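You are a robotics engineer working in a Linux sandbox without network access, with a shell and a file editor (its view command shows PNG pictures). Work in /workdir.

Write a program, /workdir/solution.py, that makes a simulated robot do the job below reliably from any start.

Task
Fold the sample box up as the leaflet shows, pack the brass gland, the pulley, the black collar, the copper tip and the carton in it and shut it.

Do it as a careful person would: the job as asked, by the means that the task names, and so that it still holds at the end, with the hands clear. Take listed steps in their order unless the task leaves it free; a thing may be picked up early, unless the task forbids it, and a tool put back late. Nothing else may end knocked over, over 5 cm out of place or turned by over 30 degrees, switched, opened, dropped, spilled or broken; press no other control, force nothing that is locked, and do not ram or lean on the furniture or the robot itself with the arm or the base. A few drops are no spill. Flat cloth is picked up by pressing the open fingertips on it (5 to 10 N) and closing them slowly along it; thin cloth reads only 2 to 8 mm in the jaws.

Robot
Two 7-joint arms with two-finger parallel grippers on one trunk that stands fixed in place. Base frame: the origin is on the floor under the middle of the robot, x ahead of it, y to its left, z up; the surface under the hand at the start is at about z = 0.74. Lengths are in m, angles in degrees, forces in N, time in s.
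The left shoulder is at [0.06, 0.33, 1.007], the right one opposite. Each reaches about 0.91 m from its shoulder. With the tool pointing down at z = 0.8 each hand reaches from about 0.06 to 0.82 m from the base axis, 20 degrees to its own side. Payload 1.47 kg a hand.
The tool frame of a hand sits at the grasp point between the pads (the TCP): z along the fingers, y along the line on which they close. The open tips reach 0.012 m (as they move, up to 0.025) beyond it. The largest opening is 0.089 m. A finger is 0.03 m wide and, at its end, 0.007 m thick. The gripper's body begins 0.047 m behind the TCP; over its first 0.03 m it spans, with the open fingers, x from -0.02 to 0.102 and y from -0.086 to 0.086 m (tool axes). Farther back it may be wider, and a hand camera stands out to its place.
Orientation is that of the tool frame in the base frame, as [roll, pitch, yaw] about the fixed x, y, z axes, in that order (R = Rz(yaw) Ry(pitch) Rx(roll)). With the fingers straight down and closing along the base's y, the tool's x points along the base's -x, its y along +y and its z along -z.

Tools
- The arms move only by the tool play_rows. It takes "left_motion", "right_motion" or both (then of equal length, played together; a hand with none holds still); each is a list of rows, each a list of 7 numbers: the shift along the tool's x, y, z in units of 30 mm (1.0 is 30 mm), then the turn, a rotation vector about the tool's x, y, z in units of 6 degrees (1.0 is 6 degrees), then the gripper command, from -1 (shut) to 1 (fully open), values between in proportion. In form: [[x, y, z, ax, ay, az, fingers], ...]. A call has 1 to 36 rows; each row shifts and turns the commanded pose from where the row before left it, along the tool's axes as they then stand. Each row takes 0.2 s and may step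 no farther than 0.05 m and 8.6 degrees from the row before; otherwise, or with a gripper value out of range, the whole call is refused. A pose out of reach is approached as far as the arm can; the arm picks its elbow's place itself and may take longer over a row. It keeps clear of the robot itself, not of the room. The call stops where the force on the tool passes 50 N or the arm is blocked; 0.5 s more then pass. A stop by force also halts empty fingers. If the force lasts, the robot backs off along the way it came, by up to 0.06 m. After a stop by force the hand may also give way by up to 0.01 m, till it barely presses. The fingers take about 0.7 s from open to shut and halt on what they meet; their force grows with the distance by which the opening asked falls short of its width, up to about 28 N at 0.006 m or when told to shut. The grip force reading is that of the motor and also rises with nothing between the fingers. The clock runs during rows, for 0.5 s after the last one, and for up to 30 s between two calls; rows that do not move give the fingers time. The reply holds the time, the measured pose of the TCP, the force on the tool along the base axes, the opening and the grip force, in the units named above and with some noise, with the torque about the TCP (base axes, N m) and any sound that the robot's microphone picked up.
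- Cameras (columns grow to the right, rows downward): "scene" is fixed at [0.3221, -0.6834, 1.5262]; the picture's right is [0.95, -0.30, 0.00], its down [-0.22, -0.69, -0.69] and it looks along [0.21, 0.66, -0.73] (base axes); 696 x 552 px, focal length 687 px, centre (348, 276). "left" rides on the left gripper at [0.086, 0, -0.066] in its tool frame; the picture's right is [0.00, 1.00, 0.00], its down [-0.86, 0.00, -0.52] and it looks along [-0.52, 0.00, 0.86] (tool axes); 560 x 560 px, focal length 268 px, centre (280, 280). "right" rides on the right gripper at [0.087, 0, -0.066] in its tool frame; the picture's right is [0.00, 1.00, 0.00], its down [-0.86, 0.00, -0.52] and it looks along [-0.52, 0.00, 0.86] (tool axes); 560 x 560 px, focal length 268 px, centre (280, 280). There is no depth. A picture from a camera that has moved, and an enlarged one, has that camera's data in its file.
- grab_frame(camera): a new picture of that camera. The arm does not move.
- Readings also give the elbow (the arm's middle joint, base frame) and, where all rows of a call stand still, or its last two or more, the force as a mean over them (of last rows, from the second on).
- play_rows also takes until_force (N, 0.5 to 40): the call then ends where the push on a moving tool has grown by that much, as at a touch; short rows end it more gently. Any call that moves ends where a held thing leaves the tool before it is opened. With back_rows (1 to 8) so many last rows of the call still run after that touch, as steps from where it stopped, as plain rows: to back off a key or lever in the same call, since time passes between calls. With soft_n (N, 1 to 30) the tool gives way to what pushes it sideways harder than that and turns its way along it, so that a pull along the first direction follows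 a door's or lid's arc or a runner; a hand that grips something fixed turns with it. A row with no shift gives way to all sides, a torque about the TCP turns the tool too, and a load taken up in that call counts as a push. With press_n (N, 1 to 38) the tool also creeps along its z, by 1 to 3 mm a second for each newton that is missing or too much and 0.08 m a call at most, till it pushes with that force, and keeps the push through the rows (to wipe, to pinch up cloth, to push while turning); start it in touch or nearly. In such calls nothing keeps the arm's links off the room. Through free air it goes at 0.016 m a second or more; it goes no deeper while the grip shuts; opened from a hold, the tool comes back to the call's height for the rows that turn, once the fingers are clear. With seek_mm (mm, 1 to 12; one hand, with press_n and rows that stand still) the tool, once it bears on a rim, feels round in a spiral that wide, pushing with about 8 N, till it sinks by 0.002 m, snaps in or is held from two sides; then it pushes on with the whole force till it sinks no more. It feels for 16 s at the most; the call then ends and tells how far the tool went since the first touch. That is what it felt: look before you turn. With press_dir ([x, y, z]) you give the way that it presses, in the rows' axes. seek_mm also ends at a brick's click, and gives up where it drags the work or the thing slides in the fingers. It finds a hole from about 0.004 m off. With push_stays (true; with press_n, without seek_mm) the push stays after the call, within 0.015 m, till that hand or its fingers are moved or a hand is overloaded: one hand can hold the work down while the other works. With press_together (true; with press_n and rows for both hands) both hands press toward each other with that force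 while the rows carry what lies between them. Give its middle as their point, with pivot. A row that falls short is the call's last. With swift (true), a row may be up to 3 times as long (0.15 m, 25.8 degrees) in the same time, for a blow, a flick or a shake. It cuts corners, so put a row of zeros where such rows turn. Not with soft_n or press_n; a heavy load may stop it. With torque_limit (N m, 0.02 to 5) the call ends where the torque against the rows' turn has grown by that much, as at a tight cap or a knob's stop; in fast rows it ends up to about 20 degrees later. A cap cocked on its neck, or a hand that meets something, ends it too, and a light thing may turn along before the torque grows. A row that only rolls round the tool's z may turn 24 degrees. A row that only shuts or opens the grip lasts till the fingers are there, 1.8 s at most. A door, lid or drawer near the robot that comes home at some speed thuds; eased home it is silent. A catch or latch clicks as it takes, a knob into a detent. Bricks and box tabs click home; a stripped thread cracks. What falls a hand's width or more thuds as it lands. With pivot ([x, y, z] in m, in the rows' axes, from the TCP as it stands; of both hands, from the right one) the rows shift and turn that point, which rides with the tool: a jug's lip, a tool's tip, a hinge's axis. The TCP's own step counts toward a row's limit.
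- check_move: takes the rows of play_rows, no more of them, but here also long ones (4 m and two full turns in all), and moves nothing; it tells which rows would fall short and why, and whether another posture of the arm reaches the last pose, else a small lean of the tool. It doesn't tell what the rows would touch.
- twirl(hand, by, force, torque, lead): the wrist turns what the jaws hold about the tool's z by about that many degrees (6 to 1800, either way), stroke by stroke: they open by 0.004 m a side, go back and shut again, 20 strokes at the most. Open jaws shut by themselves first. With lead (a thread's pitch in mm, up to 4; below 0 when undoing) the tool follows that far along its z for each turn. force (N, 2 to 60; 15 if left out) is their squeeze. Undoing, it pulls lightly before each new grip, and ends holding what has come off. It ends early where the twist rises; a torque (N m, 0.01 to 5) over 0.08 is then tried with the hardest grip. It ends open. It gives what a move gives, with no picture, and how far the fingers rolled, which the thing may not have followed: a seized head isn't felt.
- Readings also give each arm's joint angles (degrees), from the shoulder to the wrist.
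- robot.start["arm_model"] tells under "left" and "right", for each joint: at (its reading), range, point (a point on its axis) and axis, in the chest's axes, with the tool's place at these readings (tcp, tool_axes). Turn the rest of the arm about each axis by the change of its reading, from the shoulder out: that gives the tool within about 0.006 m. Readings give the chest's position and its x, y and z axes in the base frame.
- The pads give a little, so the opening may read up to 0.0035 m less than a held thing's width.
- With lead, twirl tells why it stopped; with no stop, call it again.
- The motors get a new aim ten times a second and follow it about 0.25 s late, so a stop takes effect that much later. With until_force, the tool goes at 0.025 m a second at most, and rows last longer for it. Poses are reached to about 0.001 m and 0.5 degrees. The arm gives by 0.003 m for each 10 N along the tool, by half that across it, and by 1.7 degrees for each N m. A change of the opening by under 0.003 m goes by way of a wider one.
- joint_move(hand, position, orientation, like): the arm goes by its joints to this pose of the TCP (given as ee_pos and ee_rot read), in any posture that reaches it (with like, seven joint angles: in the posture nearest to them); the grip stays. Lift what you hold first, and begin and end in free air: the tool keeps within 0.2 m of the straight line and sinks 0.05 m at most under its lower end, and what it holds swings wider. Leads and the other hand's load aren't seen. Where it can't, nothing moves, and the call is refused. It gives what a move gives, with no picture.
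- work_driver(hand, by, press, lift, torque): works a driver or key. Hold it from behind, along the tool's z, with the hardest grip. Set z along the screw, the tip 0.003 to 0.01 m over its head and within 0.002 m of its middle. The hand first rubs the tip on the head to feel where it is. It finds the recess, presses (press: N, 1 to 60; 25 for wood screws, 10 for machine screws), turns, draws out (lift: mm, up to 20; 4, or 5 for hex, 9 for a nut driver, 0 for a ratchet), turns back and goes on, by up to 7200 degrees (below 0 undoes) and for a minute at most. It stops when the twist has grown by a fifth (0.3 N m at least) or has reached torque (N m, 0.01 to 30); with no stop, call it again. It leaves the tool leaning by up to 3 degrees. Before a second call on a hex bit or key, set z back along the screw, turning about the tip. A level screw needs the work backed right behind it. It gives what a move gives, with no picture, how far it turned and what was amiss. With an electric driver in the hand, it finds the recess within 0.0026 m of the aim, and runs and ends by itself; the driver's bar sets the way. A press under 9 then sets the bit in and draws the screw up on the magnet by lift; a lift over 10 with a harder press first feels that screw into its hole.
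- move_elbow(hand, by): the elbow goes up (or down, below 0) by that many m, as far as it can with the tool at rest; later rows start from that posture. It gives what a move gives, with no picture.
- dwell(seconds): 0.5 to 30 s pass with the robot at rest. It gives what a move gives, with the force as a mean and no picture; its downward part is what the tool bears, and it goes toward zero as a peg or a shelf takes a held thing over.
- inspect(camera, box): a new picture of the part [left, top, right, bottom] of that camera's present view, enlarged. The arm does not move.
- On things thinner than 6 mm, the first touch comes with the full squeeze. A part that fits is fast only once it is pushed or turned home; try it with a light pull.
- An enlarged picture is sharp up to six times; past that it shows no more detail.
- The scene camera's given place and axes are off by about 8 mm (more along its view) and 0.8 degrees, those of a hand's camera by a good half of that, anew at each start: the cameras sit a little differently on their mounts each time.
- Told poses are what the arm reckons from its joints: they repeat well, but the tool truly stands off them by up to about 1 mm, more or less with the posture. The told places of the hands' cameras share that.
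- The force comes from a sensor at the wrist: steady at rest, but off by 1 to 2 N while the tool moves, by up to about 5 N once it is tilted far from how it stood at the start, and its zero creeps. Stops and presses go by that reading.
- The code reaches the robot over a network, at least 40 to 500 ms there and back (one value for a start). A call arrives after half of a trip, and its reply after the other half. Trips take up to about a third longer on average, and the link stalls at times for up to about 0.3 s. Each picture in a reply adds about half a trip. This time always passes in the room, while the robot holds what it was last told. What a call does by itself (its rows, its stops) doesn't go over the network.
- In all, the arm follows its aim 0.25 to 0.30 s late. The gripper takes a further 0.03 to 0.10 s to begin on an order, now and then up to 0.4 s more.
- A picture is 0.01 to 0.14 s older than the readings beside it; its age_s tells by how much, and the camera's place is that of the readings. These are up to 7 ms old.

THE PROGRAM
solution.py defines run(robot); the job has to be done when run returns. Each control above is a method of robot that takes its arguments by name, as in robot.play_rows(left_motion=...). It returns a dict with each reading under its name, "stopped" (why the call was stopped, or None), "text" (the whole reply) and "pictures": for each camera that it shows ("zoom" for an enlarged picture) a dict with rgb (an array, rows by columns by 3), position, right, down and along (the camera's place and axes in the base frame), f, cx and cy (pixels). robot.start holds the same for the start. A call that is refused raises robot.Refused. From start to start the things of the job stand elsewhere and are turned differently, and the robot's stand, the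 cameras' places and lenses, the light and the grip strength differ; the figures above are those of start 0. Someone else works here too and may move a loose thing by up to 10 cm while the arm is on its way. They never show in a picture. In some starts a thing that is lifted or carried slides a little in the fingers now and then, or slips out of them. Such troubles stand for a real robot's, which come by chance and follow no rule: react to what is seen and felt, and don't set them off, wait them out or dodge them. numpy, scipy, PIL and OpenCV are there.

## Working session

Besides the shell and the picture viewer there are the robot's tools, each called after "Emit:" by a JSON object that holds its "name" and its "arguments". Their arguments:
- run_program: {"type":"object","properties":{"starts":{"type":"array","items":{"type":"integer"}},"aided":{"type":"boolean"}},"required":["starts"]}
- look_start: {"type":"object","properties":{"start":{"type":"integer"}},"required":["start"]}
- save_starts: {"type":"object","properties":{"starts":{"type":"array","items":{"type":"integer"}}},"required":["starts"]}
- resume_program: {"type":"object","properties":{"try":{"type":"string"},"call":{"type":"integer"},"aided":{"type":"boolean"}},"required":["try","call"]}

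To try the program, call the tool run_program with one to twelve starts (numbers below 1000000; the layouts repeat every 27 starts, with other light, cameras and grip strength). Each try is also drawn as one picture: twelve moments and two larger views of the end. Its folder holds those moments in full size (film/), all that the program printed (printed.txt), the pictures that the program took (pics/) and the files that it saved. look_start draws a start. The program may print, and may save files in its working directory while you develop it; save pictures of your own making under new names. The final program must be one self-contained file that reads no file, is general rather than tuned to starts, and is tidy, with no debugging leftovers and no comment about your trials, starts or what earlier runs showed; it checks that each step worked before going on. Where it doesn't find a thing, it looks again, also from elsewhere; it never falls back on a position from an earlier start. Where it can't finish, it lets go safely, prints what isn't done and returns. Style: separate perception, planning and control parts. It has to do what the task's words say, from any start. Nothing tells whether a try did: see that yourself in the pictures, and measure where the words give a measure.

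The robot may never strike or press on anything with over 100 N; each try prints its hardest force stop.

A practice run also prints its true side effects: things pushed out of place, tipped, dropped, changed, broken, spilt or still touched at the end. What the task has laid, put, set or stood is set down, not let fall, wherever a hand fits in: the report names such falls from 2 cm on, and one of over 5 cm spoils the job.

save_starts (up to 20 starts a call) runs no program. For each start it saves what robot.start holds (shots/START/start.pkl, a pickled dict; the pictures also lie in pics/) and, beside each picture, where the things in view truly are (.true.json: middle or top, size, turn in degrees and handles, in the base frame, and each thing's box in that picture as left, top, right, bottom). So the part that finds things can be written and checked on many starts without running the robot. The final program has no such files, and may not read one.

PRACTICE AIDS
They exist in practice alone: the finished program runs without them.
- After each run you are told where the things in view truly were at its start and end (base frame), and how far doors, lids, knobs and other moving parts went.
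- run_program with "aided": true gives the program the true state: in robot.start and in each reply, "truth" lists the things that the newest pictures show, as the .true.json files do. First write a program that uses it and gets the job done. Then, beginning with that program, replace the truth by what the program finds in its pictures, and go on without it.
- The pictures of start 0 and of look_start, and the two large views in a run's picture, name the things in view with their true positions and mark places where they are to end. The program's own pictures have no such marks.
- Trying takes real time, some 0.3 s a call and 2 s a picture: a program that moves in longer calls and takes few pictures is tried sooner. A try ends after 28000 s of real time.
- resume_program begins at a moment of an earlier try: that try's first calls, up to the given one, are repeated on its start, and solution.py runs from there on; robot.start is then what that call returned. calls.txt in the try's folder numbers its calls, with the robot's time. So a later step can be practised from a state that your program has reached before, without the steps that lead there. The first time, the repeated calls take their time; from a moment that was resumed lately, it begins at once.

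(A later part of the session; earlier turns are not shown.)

Emit:
{"name": "run_program", "arguments": {"starts": [36,30,44,41,42,43], "aided": true}}

```text
start 36: the program ran to its end; ended at 928 s after 479 calls; force stops 0; side effects: none; picture: runs/098_start36/film.png
truly, at the start (base frame, m): sample box middle [0.595, 0.017, 0.741], turned -58.0 degrees; brass gland middle [0.461, 0.175, 0.753], turned -93.0 degrees; sample box inside top [0.596, 0.018, 0.743], turned -58.0 degrees; pulley middle [0.309, 0.086, 0.75], turned 33.0 degrees; black collar middle [0.554, 0.241, 0.749], turned 77.0 degrees; copper tip middle [0.448, -0.405, 0.755], turned -139.0 degrees; carton middle [0.343, -0.214, 0.751], turned 59.0 degrees; sample box left front ear middle [0.457, 0.059, 0.741], turned to -0.0 degrees (shut 90.0, open 0.0); sample box left side middle [0.537, 0.109, 0.741], turned to 0.0 degrees (shut 90.0, open 0.0); sample box inner wall middle [0.474, -0.059, 0.741], turned to 0.0 degrees (shut 90.0, open 0.0); sample box wall top middle [0.495, -0.046, 0.741], turned to -0.0 degrees (shut 90.0, open 0.0); sample box right front ear middle [0.573, -0.126, 0.741], turned to -0.0 degrees (shut 90.0, open 0.0); sample box left back ear middle [0.615, 0.157, 0.741], turned to 0.0 degrees (shut 90.0, open 0.0); sample box front wall middle [0.517, -0.032, 0.741], turned to -0.0 degrees (shut 90.0, open 0.0); sample box right side middle [0.653, -0.076, 0.741], turned to 0.0 degrees (shut 90.0, open 0.0); sample box left lid wing middle [0.696, 0.197, 0.741], turned to 0.0 degrees (shut 90.0, open 0.0)
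truly, at the end (base frame, m): sample box inside top [0.373, 0.019, 0.743], turned -89.0 degrees; sample box left side middle [0.37, 0.106, 0.764], turned to 89.8 degrees (shut 90.0, open 0.0); sample box left lid wing middle [0.375, 0.102, 0.766], turned to 89.0 degrees (shut 90.0, open 0.0); sample box right side middle [0.372, -0.067, 0.764], turned to 89.8 degrees (shut 90.0, open 0.0); sample box right lid wing middle [0.377, -0.063, 0.766], turned to 88.9 degrees (shut 90.0, open 0.0); sample box wall top middle [0.305, 0.018, 0.787], turned to 83.5 degrees (shut 90.0, open 0.0); sample box lid middle [0.378, 0.019, 0.783], turned to 95.6 degrees (shut 90.0, open 0.0); sample box inner wall middle [0.309, 0.019, 0.765], turned to 95.6 degrees (shut 90.0, open 0.0); sample box front wall middle [0.302, 0.018, 0.764], turned to 89.4 degrees (shut 90.0, open 0.0); sample box lid flap middle [0.313, 0.019, 0.762], turned to 83.9 degrees (shut 90.0, open 0.0); sample box back wall middle [0.441, 0.02, 0.764], turned to 87.4 degrees (shut 90.0, open 0.0)
truly, parts that move: sample box left front ear turns from 90 (shut) to 0 (open) degrees: -0 at the start, -23.1 to 172 on the way, 89.6 at the end; sample box left side turns from 90 (shut) to 0 (open) degrees: 0 at the start, -0.1 to 145.2 on the way, 89.8 at the end; sample box inner wall turns from 90 (shut) to 0 (open) degrees: 0 at the start, 0 to 125.5 on the way, 95.6 at the end; sample box wall top turns from 90 (shut) to 0 (open) degrees: -0 at the start, -0 to 85.9 on the way, 83.5 at the end; sample box right front ear turns from 90 (shut) to 0 (open) degrees: -0 at the start, -23.7 to 172 on the way, 89.6 at the end; sample box left back ear turns from 90 (shut) to 0 (open) degrees: 0 at the start, -23.1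 to 172 on the way, 89.4 at the end; sample box front wall turns from 90 (shut) to 0 (open) degrees: -0 at the start, -0.2 to 90.7 on the way, 89.4 at the end; sample box right side turns from 90 (shut) to 0 (open) degrees: 0 at the start, 0 to 145.5 on the way, 89.8 at the end
reached 20

start 30: the program ran to its end; ended at 972 s after 472 calls; force stops 0; side effects: none; picture: runs/098_start30/film.png
truly, at the start (base frame, m): sample box middle [0.571, -0.009, 0.741], turned -44.0 degrees; brass gland middle [0.427, 0.153, 0.753], turned -115.0 degrees; sample box inside top [0.573, -0.008, 0.743], turned -44.0 degrees; pulley middle [0.57, 0.324, 0.75], turned -88.0 degrees; black collar middle [0.434, 0.267, 0.749], turned 167.0 degrees; copper tip middle [0.466, -0.241, 0.755], turned 148.0 degrees; carton middle [0.491, -0.382, 0.751], turned -104.0 degrees; sample box inner wall middle [0.472, -0.112, 0.741], turned to 0.0 degrees (shut 90.0, open 0.0); sample box wall top middle [0.49, -0.094, 0.741], turned to -0.0 degrees (shut 90.0, open 0.0); sample box right front ear middle [0.584, -0.153, 0.741], turned to -0.0 degrees (shut 90.0, open 0.0); sample box front wall middle [0.508, -0.075, 0.741], turned to -0.0 degrees (shut 90.0, open 0.0); sample box left front ear middle [0.428, -0.001, 0.741], turned to -0.0 degrees (shut 90.0, open 0.0); sample box left side middle [0.493, 0.067, 0.741], turned to 0.0 degrees (shut 90.0, open 0.0); sample box left back ear middle [0.557, 0.132, 0.741], turned to 0.0 degrees (shut 90.0, open 0.0); sample box right side middle [0.65, -0.085, 0.741], turned to 0.0 degrees (shut 90.0, open 0.0); sample box left lid wing middle [0.626, 0.19, 0.741], turned to 0.0 degrees (shut 90.0, open 0.0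)
truly, at the end (base frame, m): sample box left side middle [0.411, 0.155, 0.764], turned to 90.4 degrees (shut 90.0, open 0.0); sample box left lid wing middle [0.416, 0.151, 0.766], turned to 89.6 degrees (shut 90.0, open 0.0); sample box wall top middle [0.343, 0.07, 0.787], turned to 81.3 degrees (shut 90.0, open 0.0); sample box inner wall middle [0.347, 0.07, 0.765], turned to 97.7 degrees (shut 90.0, open 0.0); sample box front wall middle [0.34, 0.07, 0.764], turned to 89.4 degrees (shut 90.0, open 0.0); sample box lid flap middle [0.352, 0.07, 0.762], turned to 84.0 degrees (shut 90.0, open 0.0); sample box lid middle [0.417, 0.069, 0.783], turned to 95.6 degrees (shut 90.0, open 0.0); sample box back wall middle [0.48, 0.068, 0.764], turned to 87.4 degrees (shut 90.0, open 0.0); sample box right side middle [0.408, -0.018, 0.764], turned to 89.7 degrees (shut 90.0, open 0.0)
truly, parts that move: sample box inner wall turns from 90 (shut) to 0 (open) degrees: 0 at the start, 0 to 125.8 on the way, 97.7 at the end; sample box wall top turns from 90 (shut) to 0 (open) degrees: -0 at the start, -0 to 85.8 on the way, 81.3 at the end; sample box right front ear turns from 90 (shut) to 0 (open) degrees: -0 at the start, -23.5 to 172 on the way, 89.6 at the end; sample box front wall turns from 90 (shut) to 0 (open) degrees: -0 at the start, -0.1 to 90.7 on the way, 89.4 at the end; sample box left front ear turns from 90 (shut) to 0 (open) degrees: -0 at the start, -24.9 to 172 on the way, 89.6 at the end; sample box left side turns from 90 (shut) to 0 (open) degrees: 0 at the start, -0.1 to 146 on the way, 90.4 at the end; sample box left back ear turns from 90 (shut) to 0 (open) degrees: 0 at the start, -24.8 to 172 on the way, 89.4 at the end; sample box right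 side turns from 90 (shut) to 0 (open) degrees: 0 at the start, 0 to 145.4 on the way, 89.7 at the end
reached 20

start 44: the program ran to its end; ended at 1120 s after 555 calls; force stops 0; side effects: none; picture: runs/098_start44/film.png
truly, at the start (base frame, m): sample box middle [0.554, 0.112, 0.741], turned 85.0 degrees; brass gland middle [0.532, 0.376, 0.753], turned -179.0 degrees; sample box inside top [0.552, 0.113, 0.743], turned 85.0 degrees; pulley middle [0.519, 0.296, 0.75], turned 164.0 degrees; black collar middle [0.793, 0.331, 0.749], turned -133.0 degrees; copper tip middle [0.528, -0.158, 0.755], turned 169.0 degrees; carton middle [0.646, -0.045, 0.751], turned -166.0 degrees; sample box left back ear middle [0.454, 0.012, 0.741], turned to 0.0 degrees (shut 90.0, open 0.0); sample box left side middle [0.544, 0.004, 0.741], turned to -0.0 degrees (shut 90.0, open 0.0); sample box left lid wing middle [0.365, 0.03, 0.741], turned to 0.0 degrees (shut 90.0, open 0.0); sample box right lid wing middle [0.383, 0.227, 0.741], turned to 0.0 degrees (shut 90.0, open 0.0); sample box back wall middle [0.463, 0.121, 0.741], turned to -0.0 degrees (shut 90.0, open 0.0); sample box right back ear middle [0.473, 0.229, 0.741], turned to 0.0 degrees (shut 90.0, open 0.0); sample box left front ear middle [0.638, -0.005, 0.741], turned to -0.0 degrees (shut 90.0, open 0.0); sample box lid middle [0.377, 0.128, 0.741], turned to -0.0 degrees (shut 90.0, open 0.0); sample box lid flap middle [0.295, 0.136, 0.741], turned to -0.0 degrees (shut 90.0, open 0.0)
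truly, at the end (base frame, m): sample box middle [0.47, 0.083, 0.741], turned -89.0 degrees; sample box inside top [0.471, 0.083, 0.743], turned -89.0 degrees; sample box left side middle [0.468, 0.169, 0.764], turned to 89.6 degrees (shut 90.0, open 0.0); sample box left lid wing middle [0.473, 0.165, 0.767], turned to 89.2 degrees (shut 90.0, open 0.0); sample box wall top middle [0.404, 0.081, 0.787], turned to 82.2 degrees (shut 90.0, open 0.0); sample box front wall middle [0.4, 0.081, 0.764], turned to 89.4 degrees (shut 90.0, open 0.0); sample box inner wall middle [0.407, 0.081, 0.765], turned to 96.9 degrees (shut 90.0, open 0.0); sample box lid flap middle [0.412, 0.081, 0.763], turned to 84.5 degrees (shut 90.0, open 0.0); sample box lid middle [0.477, 0.083, 0.784], turned to 95.0 degrees (shut 90.0, open 0.0); sample box back wall middle [0.54, 0.084, 0.764], turned to 87.3 degrees (shut 90.0, open 0.0); sample box right side middle [0.471, -0.004, 0.764], turned to 90.5 degrees (shut 90.0, open 0.0); sample box right lid wing middle [0.476, 0.001, 0.767], turned to 89.4 degrees (shut 90.0, open 0.0)
truly, parts that move: sample box left back ear turns from 90 (shut) to 0 (open) degrees: 0 at the start, -23.4 to 172 on the way, 89.4 at the end; sample box left side turns from 90 (shut) to 0 (open) degrees: -0 at the start, -0.1 to 145.5 on the way, 89.6 at the end; sample box left lid wing turns from 90 (shut) to 0 (open) degrees: 0 at the start, 0 to 172 on the way, 89.2 at the end; sample box right lid wing turns from 90 (shut) to 0 (open) degrees: 0 at the start, 0 to 172 on the way, 89.4 at the end; sample box back wall turns from 90 (shut) to 0 (open) degrees: -0 at the start, -0.4 to 90.6 on the way, 87.3 at the end; sample box right back ear turns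 from 90 (shut) to 0 (open) degrees: 0 at the start, -25.5 to 172 on the way, 89.4 at the end; sample box left front ear turns from 90 (shut) to 0 (open) degrees: -0 at the start, -23.5 to 172 on the way, 89.6 at the end; sample box lid turns from 90 (shut) to 0 (open) degrees: -0 at the start, -0.5 to 95 on the way, 95 at the end
pack the brass gland: the brass gland is not in the fingers
shut the lid: the fingers hold 27.9 mm instead of 3 mm of card
reached 20

start 41: the program ran to its end; ended at 1003 s after 517 calls; force stops 0; side effects: none; picture: runs/098_start41/film.png
truly, at the start (base frame, m): sample box middle [0.552, -0.09, 0.741], turned -93.0 degrees; brass gland middle [0.752, 0.133, 0.753], turned -163.0 degrees; sample box inside top [0.554, -0.09, 0.743], turned -93.0 degrees; pulley middle [0.466, 0.223, 0.75], turned 106.0 degrees; black collar middle [0.573, 0.113, 0.749], turned -172.0 degrees; copper tip middle [0.573, -0.375, 0.755], turned 29.0 degrees; carton middle [0.681, -0.414, 0.751], turned 13.0 degrees; sample box left front ear middle [0.463, 0.024, 0.741], turned to -0.0 degrees (shut 90.0, open 0.0); sample box left side middle [0.557, 0.019, 0.741], turned to 0.0 degrees (shut 90.0, open 0.0); sample box right front ear middle [0.453, -0.194, 0.741], turned to -0.0 degrees (shut 90.0, open 0.0); sample box wall top middle [0.435, -0.084, 0.741], turned to -0.0 degrees (shut 90.0, open 0.0); sample box inner wall middle [0.409, -0.083, 0.741], turned to 0.0 degrees (shut 90.0, open 0.0); sample box front wall middle [0.46, -0.085, 0.741], turned to -0.0 degrees (shut 90.0, open 0.0); sample box left back ear middle [0.648, 0.015, 0.741], turned to 0.0 degrees (shut 90.0, open 0.0); sample box right side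 middle [0.547, -0.199, 0.741], turned to 0.0 degrees (shut 90.0, open 0.0); sample box back wall middle [0.644, -0.094, 0.741], turned to -0.0 degrees (shut 90.0, open 0.0)
truly, at the end (base frame, m): sample box inside top [0.463, 0.078, 0.743], turned -91.0 degrees; sample box left side middle [0.463, 0.165, 0.764], turned to 89.7 degrees (shut 90.0, open 0.0); sample box left lid wing middle [0.468, 0.16, 0.766], turned to 89.3 degrees (shut 90.0, open 0.0); sample box wall top middle [0.396, 0.079, 0.787], turned to 82.3 degrees (shut 90.0, open 0.0); sample box front wall middle [0.392, 0.079, 0.764], turned to 89.4 degrees (shut 90.0, open 0.0); sample box inner wall middle [0.399, 0.079, 0.765], turned to 96.8 degrees (shut 90.0, open 0.0); sample box lid flap middle [0.404, 0.079, 0.762], turned to 83.9 degrees (shut 90.0, open 0.0); sample box lid middle [0.469, 0.078, 0.783], turned to 95.6 degrees (shut 90.0, open 0.0); sample box back wall middle [0.532, 0.077, 0.764], turned to 87.4 degrees (shut 90.0, open 0.0); sample box right side middle [0.46, -0.009, 0.764], turned to 89.7 degrees (shut 90.0, open 0.0); sample box right lid wing middle [0.466, -0.004, 0.766], turned to 89.0 degrees (shut 90.0, open 0.0)
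truly, parts that move: sample box left front ear turns from 90 (shut) to 0 (open) degrees: -0 at the start, -24.1 to 172 on the way, 89.6 at the end; sample box left side turns from 90 (shut) to 0 (open) degrees: 0 at the start, -0.1 to 145.7 on the way, 89.7 at the end; sample box right front ear turns from 90 (shut) to 0 (open) degrees: -0 at the start, -24.4 to 172 on the way, 89.6 at the end; sample box wall top turns from 90 (shut) to 0 (open) degrees: -0 at the start, -0 to 86.2 on the way, 82.3 at the end; sample box inner wall turns from 90 (shut) to 0 (open) degrees: 0 at the start, 0 to 125.6 on the way, 96.8 at the end; sample box front wall turns from 90 (shut) to 0 (open) degrees: -0 at the start, -0.2 to 90.7 on the way, 89.4 at the end; sample box left back ear turns from 90 (shut) to 0 (open) degrees: 0 at the start, -24.1 to 172 on the way, 89.4 at the end; sample box right side turns from 90 (shut) to 0 (open) degrees: 0 at the start, 0 to 145.8 on the way, 89.7 at the end
make room to fold: the brass gland is not seen steadily
while taking the hands clear: the left hand does not reach a pose
reached 20

start 42: the program ran to its end; ended at 887 s after 472 calls; force stops 0; side effects: none; picture: runs/098_start42/film.png
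truly, at the start (base frame, m): sample box middle [0.569, -0.081, 0.741], turned -68.0 degrees; brass gland middle [0.564, 0.169, 0.753], turned 125.0 degrees; sample box inside top [0.571, -0.08, 0.743], turned -68.0 degrees; pulley middle [0.579, 0.268, 0.75], turned -42.0 degrees; black collar middle [0.738, 0.188, 0.749], turned -22.0 degrees; copper tip middle [0.72, -0.325, 0.755], turned 10.0 degrees; carton middle [0.613, -0.263, 0.751], turned -141.0 degrees; sample box right front ear middle [0.522, -0.217, 0.741], turned to -0.0 degrees (shut 90.0, open 0.0); sample box right side middle [0.61, -0.182, 0.741], turned to 0.0 degrees (shut 90.0, open 0.0); sample box right back ear middle [0.694, -0.148, 0.741], turned to 0.0 degrees (shut 90.0, open 0.0); sample box front wall middle [0.484, -0.115, 0.741], turned to -0.0 degrees (shut 90.0, open 0.0); sample box wall top middle [0.46, -0.124, 0.741], turned to -0.0 degrees (shut 90.0, open 0.0); sample box inner wall middle [0.436, -0.134, 0.741], turned to 0.0 degrees (shut 90.0, open 0.0); sample box back wall middle [0.654, -0.047, 0.741], turned to -0.0 degrees (shut 90.0, open 0.0); sample box right lid wing middle [0.774, -0.105, 0.741], turned to 0.0 degrees (shut 90.0, open 0.0); sample box left front ear middle [0.441, -0.015, 0.741], turned to -0.0 degrees (shut 90.0, open 0.0)
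truly, at the end (base frame, m): sample box left side middle [0.459, 0.167, 0.764], turned to 90.4 degrees (shut 90.0, open 0.0); sample box left lid wing middle [0.464, 0.163, 0.767], turned to 88.6 degrees (shut 90.0, open 0.0); sample box wall top middle [0.393, 0.081, 0.787], turned to 81.2 degrees (shut 90.0, open 0.0); sample box front wall middle [0.389, 0.081, 0.764], turned to 89.4 degrees (shut 90.0, open 0.0); sample box inner wall middle [0.397, 0.081, 0.765], turned to 97.9 degrees (shut 90.0, open 0.0); sample box lid flap middle [0.401, 0.081, 0.763], turned to 84.6 degrees (shut 90.0, open 0.0); sample box lid middle [0.466, 0.081, 0.784], turned to 94.9 degrees (shut 90.0, open 0.0); sample box back wall middle [0.529, 0.081, 0.764], turned to 87.3 degrees (shut 90.0, open 0.0); sample box right side middle [0.459, -0.006, 0.764], turned to 89.6 degrees (shut 90.0, open 0.0); sample box right lid wing middle [0.464, -0.002, 0.767], turned to 88.7 degrees (shut 90.0, open 0.0)
truly, parts that move: sample box right front ear turns from 90 (shut) to 0 (open) degrees: -0 at the start, -25.1 to 172 on the way, 89.6 at the end; sample box right side turns from 90 (shut) to 0 (open) degrees: 0 at the start, 0 to 146.1 on the way, 89.6 at the end; sample box right back ear turns from 90 (shut) to 0 (open) degrees: 0 at the start, -25.1 to 172 on the way, 89.4 at the end; sample box front wall turns from 90 (shut) to 0 (open) degrees: -0 at the start, -0.2 to 90.7 on the way, 89.4 at the end; sample box wall top turns from 90 (shut) to 0 (open) degrees: -0 at the start, -0 to 86.4 on the way, 81.2 at the end; sample box inner wall turns from 90 (shut) to 0 (open) degrees: 0 at the start, 0 to 127.5 on the way, 97.9 at the end; sample box back wall turns from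 90 (shut) to 0 (open) degrees: -0 at the start, -0.2 to 90.6 on the way, 87.3 at the end; sample box right lid wing turns from 90 (shut) to 0 (open) degrees: 0 at the start, 0 to 172 on the way, 88.7 at the end
reached 20

start 43: the program ran to its end; ended at 1128 s after 542 calls; force stops 0; side effects: none; picture: runs/098_start43/film.png
truly, at the start (base frame, m): sample box middle [0.56, 0.078, 0.741], turned -71.0 degrees; brass gland middle [0.459, 0.259, 0.753], turned -168.0 degrees; sample box inside top [0.561, 0.078, 0.743], turned -71.0 degrees; pulley middle [0.364, 0.223, 0.75], turned -44.0 degrees; black collar middle [0.605, 0.258, 0.749], turned 87.0 degrees; copper tip middle [0.393, -0.137, 0.755], turned 131.0 degrees; carton middle [0.495, -0.163, 0.751], turned -142.0 degrees; sample box left front ear middle [0.434, 0.149, 0.741], turned to -0.0 degrees (shut 90.0, open 0.0); sample box left side middle [0.523, 0.18, 0.741], turned to 0.0 degrees (shut 90.0, open 0.0); sample box right front ear middle [0.507, -0.057, 0.741], turned to -0.0 degrees (shut 90.0, open 0.0); sample box inner wall middle [0.425, 0.03, 0.741], turned to 0.0 degrees (shut 90.0, open 0.0); sample box wall top middle [0.449, 0.038, 0.741], turned to -0.0 degrees (shut 90.0, open 0.0); sample box left back ear middle [0.609, 0.211, 0.741], turned to 0.0 degrees (shut 90.0, open 0.0); sample box front wall middle [0.473, 0.047, 0.741], turned to -0.0 degrees (shut 90.0, open 0.0); sample box right side middle [0.596, -0.025, 0.741], turned to 0.0 degrees (shut 90.0, open 0.0); sample box left lid wing middle [0.697, 0.231, 0.741], turned to 0.0 degrees (shut 90.0, open 0.0)
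truly, at the end (base frame, m): sample box middle [0.371, 0.08, 0.741], turned -90.0 degrees; sample box inside top [0.372, 0.08, 0.743], turned -90.0 degrees; sample box left side middle [0.37, 0.167, 0.764], turned to 90.5 degrees (shut 90.0, open 0.0); sample box left lid wing middle [0.376, 0.162, 0.766], turned to 89.6 degrees (shut 90.0, open 0.0); sample box wall top middle [0.305, 0.08, 0.787], turned to 83.3 degrees (shut 90.0, open 0.0); sample box lid middle [0.378, 0.08, 0.783], turned to 95.5 degrees (shut 90.0, open 0.0); sample box inner wall middle [0.309, 0.08, 0.765], turned to 95.7 degrees (shut 90.0, open 0.0); sample box front wall middle [0.301, 0.08, 0.764], turned to 89.4 degrees (shut 90.0, open 0.0); sample box lid flap middle [0.313, 0.08, 0.762], turned to 84.0 degrees (shut 90.0, open 0.0); sample box back wall middle [0.441, 0.081, 0.764], turned to 87.4 degrees (shut 90.0, open 0.0); sample box right side middle [0.371, -0.006, 0.764], turned to 89.7 degrees (shut 90.0, open 0.0); sample box right lid wing middle [0.376, -0.002, 0.766], turned to 89.6 degrees (shut 90.0, open 0.0)
truly, parts that move: sample box left front ear turns from 90 (shut) to 0 (open) degrees: -0 at the start, -24.9 to 172 on the way, 89.6 at the end; sample box left side turns from 90 (shut) to 0 (open) degrees: 0 at the start, -0.1 to 146 on the way, 90.5 at the end; sample box right front ear turns from 90 (shut) to 0 (open) degrees: -0 at the start, -23.5 to 172 on the way, 89.6 at the end; sample box inner wall turns from 90 (shut) to 0 (open) degrees: 0 at the start, 0 to 127.2 on the way, 95.7 at the end; sample box wall top turns from 90 (shut) to 0 (open) degrees: -0 at the start, -0 to 86.2 on the way, 83.3 at the end; sample box left back ear turns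 from 90 (shut) to 0 (open) degrees: 0 at the start, -24.9 to 172 on the way, 89.4 at the end; sample box front wall turns from 90 (shut) to 0 (open) degrees: -0 at the start, -0.2 to 90.7 on the way, 89.4 at the end; sample box right side turns from 90 (shut) to 0 (open) degrees: 0 at the start, 0 to 145.4 on the way, 89.7 at the end
make room to fold: the pulley left the fingers
pack the pulley: the pulley is not in the fingers
pack the brass gland: the brass gland left the fingers
reached 20
```

```bash
cd /workdir && grep -n "PRINT\|MOVED\|^##" runs/098_start44/log.txt | tail -22; n=$(grep -n "## 17" runs/098_start44/log.txt | cut -d: -f1); tail -n +$n runs/098_start44/log.txt | cut -c1-190 | head -120
```

```text
270:   MOVED sample box [-58.   1. -70.] tilt 0
277:## 10 fold the left wing (resume at call 278)
285:   MOVED sample box [ 8.  0. 31.] tilt 26
303:   MOVED sample box [ -9.   0. -32.] tilt 0
311:## 11 fold the right wing (resume at call 310)
315:   MOVED sample box [ 8.  0. 30.] tilt 26
333:   MOVED sample box [ -9.   0. -32.] tilt 0
341:## 12 fold the flap (resume at call 338)
345:   MOVED sample box [ 7.  0. 30.] tilt 25
362:   MOVED sample box [ -8.   0. -31.] tilt 0
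370:## 13 set the box ready for packing (resume at call 365)
381:## 14 pack the pulley (resume at call 376)
403:## 15 pack the carton (resume at call 398)
425:## 16 pack the black collar (resume at call 419)
448:## 17 pack the brass gland (resume at call 440)
452:   MOVED brass gland [55. -7.  0.] tilt 0
456:PRINT pack the brass gland: the brass gland is not in the fingers
489:## 18 pack the copper tip (resume at call 477)
515:## 19 shut the lid (resume at call 499)
524:PRINT shut the lid: the fingers hold 27.9 mm instead of 3 mm of card
565:## 20 end (resume at call 551)
566:PRINT reached 20
## 17 pack the brass gland (resume at call 440)
441 918s L(-60,-0,150)g82.5    box(-0,-1;0.6)  
442 921s L(69,440,75)g58.3    box(-0,-1;0.6)  
   SPOT brass gland True [530.5 520.4  31.1] n45 a1.00 err [0.5 0.4 0.1] tilt 0
   MOVED brass gland [55. -7.  0.] tilt 0
444 923s L(69,442,55)g58.3    box(-0,-1;0.6)  
445 926s L(69,442,7)g58.3    box(-0,-1;0.6)  
446 927s L(69,442,4)g0.0    box(-0,-1;0.6)  
PRINT pack the brass gland: the brass gland is not in the fingers
447 929s L(69,442,150)g0.0    box(-0,-1;0.6)  
448 930s R(-122,-411,180)g60.1    box(-0,-1;0.6)  
449 931s L(69,441,150)g0.0 R(-122,-411,180)g60.1    box(-0,-1;0.6)  
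450 934s L(45,115,167)g87.6 R(45,-115,166)g87.6    box(-0,-1;0.6)  
   FIT True a [0.72, 0.72] [456.1  79.4  -0.6] {'back wall': 24, 'left wing': 75, 'right wing': 87, 'flap': 54}  box(-0,-1;0.6)
453 942s R(-123,-411,180)g59.6    box(-0,-1;0.8)  
454 943s L(45,115,167)g87.6    box(-0,-1;0.8)  
455 946s L(71,442,75)g56.1    box(-0,-1;0.6)  
   SPOT brass gland True [585.2 513.4  33. ] n55 a1.00 err [0.2 0.4 1. ] tilt 0
457 948s L(70,442,150)g56.1    box(-0,-1;0.6)  
458 950s L(124,435,75)g56.1    box(-0,-1;0.6)  
   SPOT brass gland True [585.3 514.2  32.8] n43 a0.98 err [0.3 1.2 0.8] tilt 0
460 951s L(124,436,55)g56.1    box(-0,-1;0.6)  
461 954s L(124,436,7)g56.1    box(-0,-1;0.6)  
462 955s L(124,436,5)g36.7    box(-0,-1;0.6)  
463 956s L(124,436,5)g36.7    box(-0,-1;0.6)  
464 958s L(124,436,63)g36.7    box(-0,-1;0.6) held[-1.1 -0.1 -8.1] t0 
465 961s L(24,-30,61)g36.7    box(-0,-1;0.8) held[-0.6  0.3 -8.6] t0 
466 965s L(26,-28,8)g36.7 touch   box(-0,-1;0.8) held[-0.7  0.  -8.3] t0 
467 966s L(26,-28,8)g43.1    box(-0,-1;0.8)  
468 967s L(26,-28,38)g43.1    box(-0,-1;0.8)  
469 968s L(25,-29,100)g43.1    box(-0,-1;0.8)  
470 971s L(25,130,135)g43.1 R(-122,-411,180)g59.6    box(-0,-1;0.8)  
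471 974s L(45,116,168)g88.4 R(45,-115,168)g88.0    box(-0,-1;0.6)  
   FIT True a [0.72] [456.   79.1  -0.6] {'back wall': 24, 'left wing': 76, 'right wing': 86, 'flap': 54}  box(0,-1;0.6)
474 979s R(-122,-411,178)g59.6    box(0,-1;0.8)  
475 980s L(45,116,168)g88.4    box(0,-1;0.8)  
476 983s L(-60,0,110)g81.2    box(0,-1;0.6)  
   SPOT pulley True [427.7  60.    0. ] n24 a0.50 err [0.7 1.  0. ] tilt 0
   SPOT carton True [481.8 111.2 152.5] n58 a0.77 err [ 0.8  0.2 -0.5] tilt 0
   SPOT black collar True [454.3  21.2   0. ] n5 a0.11 err [ 0.3 -1.8 -0. ] tilt 0
   SPOT brass gland True [481.1  52.   28.2] n34 a0.69 err [0.1 1.  0.2] tilt 0
## 18 pack the copper tip (resume at call 477)
478 987s L(-128,250,179)g59.6 J[-6,-40,5,155,4,65,-4]    box(0,-1;0.8)  
479 988s R(-122,-410,178)g59.6    box(0,-1;0.8)  
480 990s R(74,-235,75)g51.7    box(0,-1;0.6)  
   SPOT copper tip True [ 531.5 -158.2    0. ] n53 a0.83 err [ 3.5 -0.2  0. ] tilt 0
482 992s R(78,-237,55)g51.9    box(0,-1;0.6)  
483 994s R(78,-237,11)g51.7    box(0,-1;0.6)  
484 996s R(78,-237,9)g27.9    box(0,-1;0.6)  
485 997s R(78,-237,9)g27.9    box(0,-1;0.6)  
486 998s R(78,-237,67)g27.9    box(0,-1;0.6) held[-3.4 -0.5 -6. ] t0 
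487 1001s R(-22,36,68)g27.9    box(0,-1;0.8) held[-4.  -0.7 -5.3] t0 
488 1005s R(-21,36,12)g27.9 touch   box(0,-1;0.8) held[-5.  -0.8 -6. ] t0 
489 1006s R(-21,36,12)g34.8    box(0,-1;0.8)  
490 1007s R(-22,35,42)g34.8    box(0,-1;0.8)  
491 1009s R(-22,35,101)g34.8    box(0,-1;0.8)  
492 1011s L(-128,249,179)g59.6 R(-22,-130,135)g34.8    box(0,-1;0.8)  
493 1014s L(45,114,167)g87.6 R(45,-116,167)g88.0    box(0,-1;0.6)  
   FIT True a [0.73] [455.9  79.   -0.5] {'back wall': 24, 'left wing': 76, 'right wing': 87, 'flap': 53}  box(0,-1;0.5)
496 1019s R(-123,-410,180)g60.1 J[32,-46,-29,155,-22,69,20]    box(0,-1;0.7)  
497 1020s L(45,114,167)g87.6    box(0,-1;0.7)  
498 1024s L(-60,0,111)g80.7 J[-4,-2,40,136,2,45,35]    box(0,-1;0.5)  
   SPOT pulley True [427.8  60.    0. ] n19 a0.42 err [0.8 1.  0. ] tilt 0
   SPOT carton True [481.8 111.2 152.6] n55 a0.83 err [ 0.8  0.2 -0.4] tilt 0
   SPOT black collar True [454.3  21.2   0. ] n6 a0.15 err [ 0.3 -1.8 -0. ] tilt 0
   SPOT brass gland True [481.2  51.9  27.6] n41 a0.80 err [ 0.2  0.9 -0.4] tilt 0
   SPOT copper tip True [431.5 116.8  -0. ] n34 a0.89 err [ 1.5  0.8 -0. ] tilt 0
## 19 shut the lid (resume at call 499)
500 1026s L(-59,131,135)g80.7 R(-123,-410,180)g60.1    box(0,-1;0.7)  
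501 1030s L(45,115,167)g87.6 R(45,-115,166)g88.0    box(0,-1;0.5)  
   FIT True a [0.74] [455.7  78.9  -0.5] {'back wall': 24, 'left wing': 76, 'right wing': 87, 'flap': 53}  box(0,-1;0.5)
504 1036s L(150,130,130)g70.4 R(-42,-131,130)g0.0 J[43,-9,5,150,-80,32,118]    box(0,-1;0.5)  
505 1037s R(-67,-87,77)g30.4    box(0,-1;0.5)  
506 1038s R(-21,-80,46)g35.2 F(4,6,16)    box(10,-2;4.5)  
507 1040s R(-20,-87,44)g27.9 F(-2,-1,3) LEFT-TOOL   box(10,-2;4.5)  
508 1041s R(-20,-87,43)g27.9 F(0,-5,16)    box(10,-2;4.5)  
PRINT shut the lid: the fingers hold 27.9 mm instead of 3 mm of card
509 1042s L(150,130,150)g70.4    box(10,-2;4.5)  
510 1045s R(-21,-88,46)g44.0 F(-1,-2,2)    box(13,5;2.5)  
511 1046s R(-26,-86,141)g41.6    box(13,5;2.5)  
512 1048s L(150,131,150)g70.4 R(-25,-130,140)g41.6    box(13,5;2.5)  
513 1052s L(45,115,167)g88.0 R(46,-115,166)g85.6    box(13,5;2.7)  
   FIT True a [0.73] [469.1  84.8   1.5] {'back wall': 24, 'left wing': 77, 'right wing': 87, 'flap': 51}  box(-0,-1;0.7)
516 1056s L(35,131,167)g88.0 R(28,-130,166)g85.6    box(-0,-1;0.7)  
517 1057s L(45,115,167)g88.0 R(45,-115,166)g85.6    box(-0,-1;0.7)  
   FIT True a [0.72] [469.2  84.9   1.4] {'back wall': 24, 'left wing': 76, 'right wing': 86, 'flap': 53}  box(-0,-1;0.7)
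520 1062s L(150,130,130)g69.5 R(-43,-130,130)g0.0    box(-0,-1;0.6)  
521 1064s R(-67,-87,77)g29.9    box(-0,-1;0.6)  
522 1065s R(-23,-86,38)g30.4 F(1,1,6)    box(5,1;1.6)  
523 1067s R(-24,-89,36)g3.3 F(0,-2,6)    box(4,-2;0.6)  
524 1070s L(207,-0,60)g69.5    box(4,-2;0.6)  
525 1075s L(-42,-0,121)g88.0 F(1,-0,0)   l=44 box(4,-2;0.6)  
526 1077s R(-23,-88,36)g20.0    box(4,-2;0.6)  
527 1078s R(-60,-88,70)g20.0   l=42 box(2,-2;-0.4)  
528 1083s R(112,-10,26)g70.4   bw=91 box(2,-2;-0.4)  
529 1084s R(87,-10,20)g70.4    box(2,-2;-0.4)  
530 1085s L(-56,-0,87)g88.0   l=64 box(2,-2;-0.5)  
531 1086s L(-41,1,90)g51.3    box(2,-2;-0.5)  
532 1088s L(-37,-0,86)g51.3 F(-1,-1,1)   lf=68 l=66 box(2,-2;-0.5)  
533 1089s L(-31,-0,83)g51.7 F(-2,0,1)   bw=87 lf=81 l=68 box(2,-2;-0.5)  
534 1090s L(-28,-1,78)g44.0 F(-3,-1,2)   bw=84 lf=98 l=72 rbe=91 lbe=90 box(2,-2;-0.5)  
535 1091s L(-30,-1,70)g44.0 F(-3,0,1)   lf=100 l=76 rbe=89 box(2,-2;-0.5)  
536 1092s L(-31,-1,65)g44.9 F(-2,-2,2)   bw=86 l=78 box(2,-2;-0.5)  
537 1093s L(-33,-0,60)g45.1 F(-2,-0,2)   lf=97 l=81 box(2,-2;-0.5)  
538 1094s L(-35,0,59)g49.9 F(1,0,2)   lf=92 box(1,-2;-0.3)  
539 1096s L(-38,-0,59)g56.8 F(1,-0,2)    box(1,-2;-0.3)  
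540 1097s L(-42,0,59)g63.1 F(1,2,2)    box(1,-2;-0.3)  
541 1098s L(-47,-1,57)g72.8 F(-0,0,3)   l=84 box(1,-2;-0.3)  
542 1099s L(-49,-0,52)g72.8 F(2,0,2)   lf=90 l=87 box(1,-2;-0.3)  
543 1100s L(-50,-0,45)g72.4 F(-1,0,1)   lf=88 l=91 box(1,-2;-0.3)  
544 1101s L(-49,-0,39)g72.8 F(-1,0,3)   lf=84 l=95 box(1,-2;-0.3)  
545 1102s L(-51,0,52)g72.4    box(1,-2;-0.3)  
546 1104s L(-51,-0,135)g72.4    box(1,-2;-0.4)  
547 1106s R(111,-140,65)g70.4    box(1,-2;-0.4)  
548 1108s L(-51,130,135)g72.4 R(112,-140,135)g70.4    box(1,-2;-0.4)  
549 1111s L(45,115,168)g88.4 R(45,-116,166)g86.5    box(1,-2;-0.4)  
   FIT True a [0.81] [469.1  83.1   0.9] {'back wall': 86, 'lid': 93}  box(1,-0;0.1)
## 20 end (resume at call 551)
PRINT reached 20
552 1113s L(44,117,168)g88.4    box(1,-0;0.1)  
```

```bash
cd /workdir && head -75 runs/098_start41/log.txt | cut -c1-200
```

```text
## 0 find the blank and the parts (resume at call 0)
1 1s L(444,131,320)g88.8 R(379,-267,320)g88.8 J[73,-45,-41,126,-28,92,-139]     
2 7s L(550,226,327)g88.8 R(550,-225,327)g88.8     
5 13s L(550,225,327)g88.8 R(550,-225,327)g88.8     
8 16s L(340,226,327)g88.8 R(340,-225,327)g88.8     
   CAL [552.8 -92.3 357.4] n803 a0.91 [0.86, 8.14, -2.36, 0.81, -0.31, -0.02, 0.49, 1.55, 2.32, 0.31, 0.09, -0.17]
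   SPOT pulley True [468.5 222.1  -0. ] n44 a1.00 err [ 2.5 -0.9 -0. ] tilt 0
   SPOT carton True [ 681.8 -415.    12.5] n43 a1.00 err [ 0.8 -1.  -0.5] tilt 0
   SPOT black collar True [571.9 113.7   0. ] n26 a0.96 err [-1.1  0.7  0. ] tilt 0
   SPOT brass gland True [754.  131.8 -10.5] n11 a1.00 err [ 2.  -1.2  2.5] tilt 0
   SPOT copper tip True [ 572.3 -376.3    0. ] n28 a0.68 err [-0.7 -1.3  0. ] tilt 0
   table [ 384. 1060. -696.  600.] stations [array([564.,   0.,   0.]), array([374.,  20.,   0.]), array([459.,  80.,   0.])] obst [(array([ 804., -520.]), array([1028., -184.]))]
## 1 make room to fold (resume at call 10)
11 28s R(330,-330,179)g62.4 J[-11,-40,9,155,7,65,-6]    box(-1,2;-0.4)  
12 29s L(340,226,327)g88.8    box(-1,2;-0.4)  
13 35s L(469,222,75)g72.8    box(-1,2;-0.2)  
   SPOT pulley True [461.  228.4  -0. ] n55 a0.82 err [-5.   5.4 -0. ] tilt 0
15 36s L(468,222,149)g72.8    box(-1,2;-0.2)  
16 38s L(460,228,75)g72.8    box(-1,2;-0.2)  
   SPOT pulley True [461.4 228.   -0. ] n53 a0.79 err [-4.6  5.  -0. ] tilt 0
18 39s L(461,228,55)g72.8    box(-1,2;-0.2)  
19 42s L(461,228,12)g72.8    box(-1,2;-0.2)  
20 43s L(461,228,7)g47.6    box(-1,2;-0.2)  
21 45s L(461,228,7)g47.6    box(-1,2;-0.2)  
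22 46s L(461,228,65)g47.6    box(-1,2;-0.2) held[ 6.1  0.6 -3.5] t0 
23 47s L(464,264,59)g47.6    box(-1,2;-0.2) held[ 5.8  0.5 -3.6] t0 
24 50s L(464,264,7)g47.6 F(-1,0,2) touch   box(-1,2;-0.2) held[ 5.9  0.2 -3.3] t0 
25 52s L(464,265,8)g54.8    box(-1,2;-0.2)  
26 53s L(464,264,38)g54.8    box(-1,2;-0.2)  
27 54s L(464,264,100)g54.8    box(-1,2;-0.2)  
28 56s L(464,263,150)g54.8    box(-1,2;-0.2)  
29 59s L(754,133,74)g54.8    box(-1,2;-0.2)  
   SPOT brass gland True [746.6 138.7  22.5] n37 a0.59 err [ -5.4   5.7 -24.5] tilt 0
31 61s L(754,133,150)g54.8    box(-1,2;-0.2)  
32 64s L(747,139,74)g54.8    box(-1,2;-0.2)  
   SPOT brass gland True [750.6 142.  -17.6] n43 a0.58 err [-1.4  9.  -4.6] tilt 0
34 65s L(747,139,150)g54.8    box(-1,2;-0.2)  
35 67s L(751,143,75)g54.8    box(-1,2;-0.2)  
   SPOT brass gland True [747.1 139.3  23.9] n39 a0.53 err [ -4.9   6.3 -23.1] tilt 0
37 69s L(750,143,150)g54.8    box(-1,2;-0.2)  
38 71s L(746,140,75)g54.8    box(-1,2;-0.2)  
   SPOT brass gland True [750.4 141.6 -17.1] n43 a0.60 err [-1.6  8.6 -4.1] tilt 0
PRINT make room to fold: the brass gland is not seen steadily
40 73s L(747,139,151)g54.8    box(-1,2;-0.2)  
41 74s R(330,-330,179)g62.4    box(-1,2;-0.2)  
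42 76s L(746,140,193)g54.8 R(330,-331,250)g62.4    box(-1,2;-0.2)  left hand out of reach, approached as far as the arm can: row 2 (row 2: the arm is stretched; short by 0.043 m and 0.0 degrees) 
PRINT while taking the hands clear: the left hand does not reach a pose
43 78s R(330,-330,179)g62.4    box(-1,2;-0.2)  
44 79s L(745,140,192)g54.8    box(-1,2;-0.2)  
45 81s L(750,143,74)g54.8    box(-1,2;-0.2)  
   SPOT brass gland True [748.4 138.  -14.4] n42 a0.57 err [-3.6  5.  -1.4] tilt 0
47 83s L(748,138,55)g54.8    box(-1,2;-0.2)  
48 86s L(748,137,7)g54.8    box(-1,2;-0.2)  
49 87s L(748,138,5)g36.8    box(-1,2;-0.2)  
50 88s L(748,137,5)g36.8    box(-1,2;-0.2)  
51 90s L(748,138,62)g36.8    box(-1,2;-0.2) held[ 5.9  0.4 -7.3] t0 
52 92s L(653,264,60)g36.8    box(-1,2;-0.2) held[ 6.4  0.2 -7.7] t0 
53 95s L(654,264,5)g36.8 touch   box(-1,2;-0.2) held[ 5.3  0.4 -8.1] t0 
54 96s L(654,264,5)g44.0    box(-1,2;-0.2)  
55 98s L(654,264,35)g44.0    box(-1,2;-0.2)  
56 99s L(654,264,100)g44.0    box(-1,2;-0.2)  
57 101s L(654,264,150)g44.0    box(-1,2;-0.2)  
58 103s L(572,113,75)g61.6    box(-1,2;-0.4)  
   SPOT black collar True [570.8 119.8   0. ] n54 a0.98 err [-2.2  6.8  0. ] tilt 0
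60 105s L(572,113,150)g61.6    box(-1,2;-0.4)  
61 107s L(571,120,75)g61.6    box(-1,2;-0.4)  
   SPOT black collar True [569.1 118.4   0. ] n54 a0.91 err [-3.9  5.4  0. ] tilt 0
63 108s L(570,118,55)g61.6    box(-1,2;-0.4)  
64 111s L(569,118,9)g61.6    box(-1,2;-0.4)  
65 112s L(569,118,6)g37.6    box(-1,2;-0.4)  
66 113s L(569,118,6)g37.6    box(-1,2;-0.4)  
67 114s L(569,119,63)g37.6    box(-1,2;-0.4) held[ 5.1  0.5 -2.9] t0 
68 116s L(564,254,60)g37.6    box(-1,2;-0.2) held[ 5.2  0.9 -2.6] t0 
69 120s L(565,253,6)g37.6 touch   box(-1,2;-0.2) held[ 5.6 -0.1 -3.2] t0 
70 121s L(564,254,6)g44.8    box(-1,2;-0.2)  
```

```bash
cd /workdir && for d in runs/09[678]_*; do n=$(grep -n "## 19" $d/log.txt | cut -d: -f1); [ -n "$n" ] && echo "${d:5} $(tail -n +$n $d/log.txt | grep -A2 -m1 'R(-6[5-9],-8[5-9],7' | cut -d' ' -f3- | tr -s ' ' | tr '\n' '|' | cut -c1-200)"; done; grep -n "def side_grip" -A40 src/4_planning.py | head -70
```

```text
096_start27 R(-68,-87,77)g29.9 J[44,14,34,134,-74,54,134] box(-1,-0;0.3) |R(-25,-87,35)g29.9 box(-1,-0;0.3) |R(-25,-87,35)g2.7 box(-1,-1;0.3) |
096_start28 R(-68,-87,77)g30.0 box(1,-1;-0.3) |R(-25,-87,35)g30.0 box(1,-1;-0.3) |R(-25,-87,35)g2.8 box(1,-1;-0.3) |
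096_start30 R(-68,-87,77)g30.0 box(-1,-0;0.0) |R(-24,-87,35)g30.0 box(-1,-0;0.0) |R(-25,-87,35)g3.3 box(-1,-1;0.0) |
096_start31 R(-68,-87,77)g30.0 box(0,-0;0.2) |R(-24,-87,35)g30.0 box(0,-0;0.2) |R(-25,-87,35)g3.2 F(0,-2,0) box(0,-0;0.0) |
096_start32 R(-67,-86,77)g30.0 box(2,1;-0.3) |R(-25,-87,34)g30.0 box(2,1;-0.3) |R(-25,-86,35)g2.8 box(1,0;0.7) |
096_start33 R(-68,-87,77)g30.1 box(-1,-0;-0.0) |R(-25,-87,35)g30.1 box(-1,-0;-0.0) |R(-25,-87,35)g2.9 box(-1,-1;-0.0) |
096_start34 R(-67,-87,77)g30.4 box(1,0;-0.0) |R(-25,-87,35)g30.4 box(1,0;-0.0) |R(-26,-87,35)g3.2 box(-0,0;-0.0) |
097_start29 R(-67,-88,77)g30.4 J[-9,-41,86,162,-14,12,92] box(0,0;-0.2) |R(-25,-86,35)g30.4 box(0,0;-0.2) |R(-26,-86,35)g3.2 box(-1,0;-0.2) |
097_start33 R(-67,-87,77)g30.4 box(-1,0;-0.3) |R(-25,-86,35)g30.4 box(-1,0;-0.3) |R(-25,-86,35)g3.2 box(-1,0;-0.3) |
097_start35 R(-67,-87,77)g30.4 J[-12,-38,73,166,-46,5,110] box(0,0;-0.1) |R(-25,-87,35)g30.4 box(0,0;-0.1) |R(-25,-87,35)g2.9 F(-1,-0,2) box(0,0;-0.1) |
097_start36 R(-66,-87,77)g30.4 box(1,0;0.3) |R(-25,-87,35)g30.4 J[-32,-47,92,162,-51,-7,121] box(1,0;0.2) |R(-25,-87,35)g2.9 rs=90 box(-0,-1;0.2) |
097_start37 R(-68,-87,77)g30.4 box(-1,0;0.6) |R(-24,-88,34)g30.4 box(-1,0;0.6) |R(-24,-87,36)g3.1 F(1,-0,3) box(-1,-1;0.6) |
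097_start38 R(-67,-86,77)g30.5 J[8,-25,58,165,-66,21,127] box(1,2;-0.2) |R(-25,-86,34)g30.5 box(1,2;-0.2) |R(-25,-86,35)g3.2 box(1,1;-0.2) |
097_start39 R(-68,-87,77)g29.9 box(-0,-0;-0.5) |R(-25,-87,35)g29.9 box(-0,-0;-0.5) |R(-25,-88,35)g3.2 box(-0,-1;0.5) |
097_start40 R(-67,-87,77)g30.0 box(1,1;-0.3) |R(-25,-87,35)g30.0 box(1,1;-0.3) |R(-25,-87,35)g2.7 box(-0,-0;-0.3) |
098_start30 R(-68,-86,77)g30.0 box(-1,1;0.4) |R(-24,-87,34)g30.0 box(-1,1;0.4) |R(-24,-87,36)g2.6 F(-0,-1,2) wt=81 box(-1,-1;-0.6) |
098_start36 R(-67,-86,77)g30.4 box(0,0;-0.5) |R(-24,-85,35)g30.4 J[-12,4,70,156,-99,40,147] box(0,0;-0.3) |R(-24,-86,35)g2.9 box(0,0;-0.3) |
098_start41 R(-68,-87,76)g30.0 box(-1,-0;0.6) |R(-25,-86,35)g30.0 box(-1,-0;0.6) |R(-25,-87,35)g3.2 box(-1,-0;0.6) |
098_start42 R(-68,-87,77)g30.3 box(-0,1;0.0) |R(-26,-87,35)g30.3 box(-0,1;0.0) |R(-26,-87,35)g3.1 box(-0,-0;0.0) |
098_start43 R(-68,-86,78)g30.1 J[39,-3,32,152,-75,42,135] box(-0,1;-0.2) |R(-24,-87,35)g30.1 box(-0,1;-0.2) |R(-25,-86,35)g2.9 box(-0,1;-0.2) |
098_start44 R(-67,-87,77)g30.4 box(0,-1;0.5) |R(-21,-80,46)g35.2 F(4,6,16) box(10,-2;4.5) |R(-20,-87,44)g27.9 F(-2,-1,3) LEFT-TOOL box(10,-2;4.5) |
196:def side_grip(hand, u, height, camera, lean):
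197-    """The fingers on the side wall, which they hold upright; the wrist leans toward the lid."""
198-    return pinch_pose((u, 86.8 * SIGN[hand], height), tool_axes(camera, U, lean))
199-
200-
201-def tipping_grip(angle):
202-    """The fingers on the left side wall, with the tray tipped by that angle toward the lid."""
203-    grip, bend = side_grip("left", 32, 24, -U, -22), turn(V, angle)
204-    return Pose(BACK_HINGE + bend @ (grip.tcp - BACK_HINGE), bend @ grip.axes, 0)
205-
206-
207-def lid_arc(holding):
208-    """The way down to a pose on the lid: the far edge of the fingertips takes the raised lid along."""
209-    far = (tip_of(holding) - BACK_HINGE) * U + 15 * U
210-    return [shifted(holding, turn(-V, angle) @ far - far) for angle in (42, 30, 20, 10)]
211-
212-
213-def tray_press(holding):
214-    """Shut fingertips just over the tray's floor, with the camera on the same side as in that pose."""
215-    return tip_pose((20, 0, CARD + 6), tool_axes(bearing(lean_and_heading(holding.axes)[1])), 0)
216-
217-
218-def lid_point(back, lid, distance):
219-    """A point on the lid's outer face; both angles count from the table."""
220-    def way(angle):
221-        return vec(cos(angle), 0, sin(angle))
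222-    return BACK_HINGE + 45.1 * way(back) + distance * way(lid) + CARD / 2 * way(lid - 90)
223-
224-
225-def lid_push(back, angle):
226-    """The far pad behind the lid."""
227-    lean = np.interp(angle, (110, 150), (6, 0))
228-    axes = tool_axes(V, U, lean)
229-    if angle < 90 - lean:
230-        point = lid_point(back, angle, 129) + 14 * axes[:, 2]
231-    else:
232-        point = lid_point(back, angle, np.interp(angle, (100, 150), (115, 92)))
233-    return tip_pose(point, axes, np.interp(angle, (90, 125), (70, 88)), U)
234-
235-
236-def tuck_pose(lid, flap, along_lid, along_flap):
```

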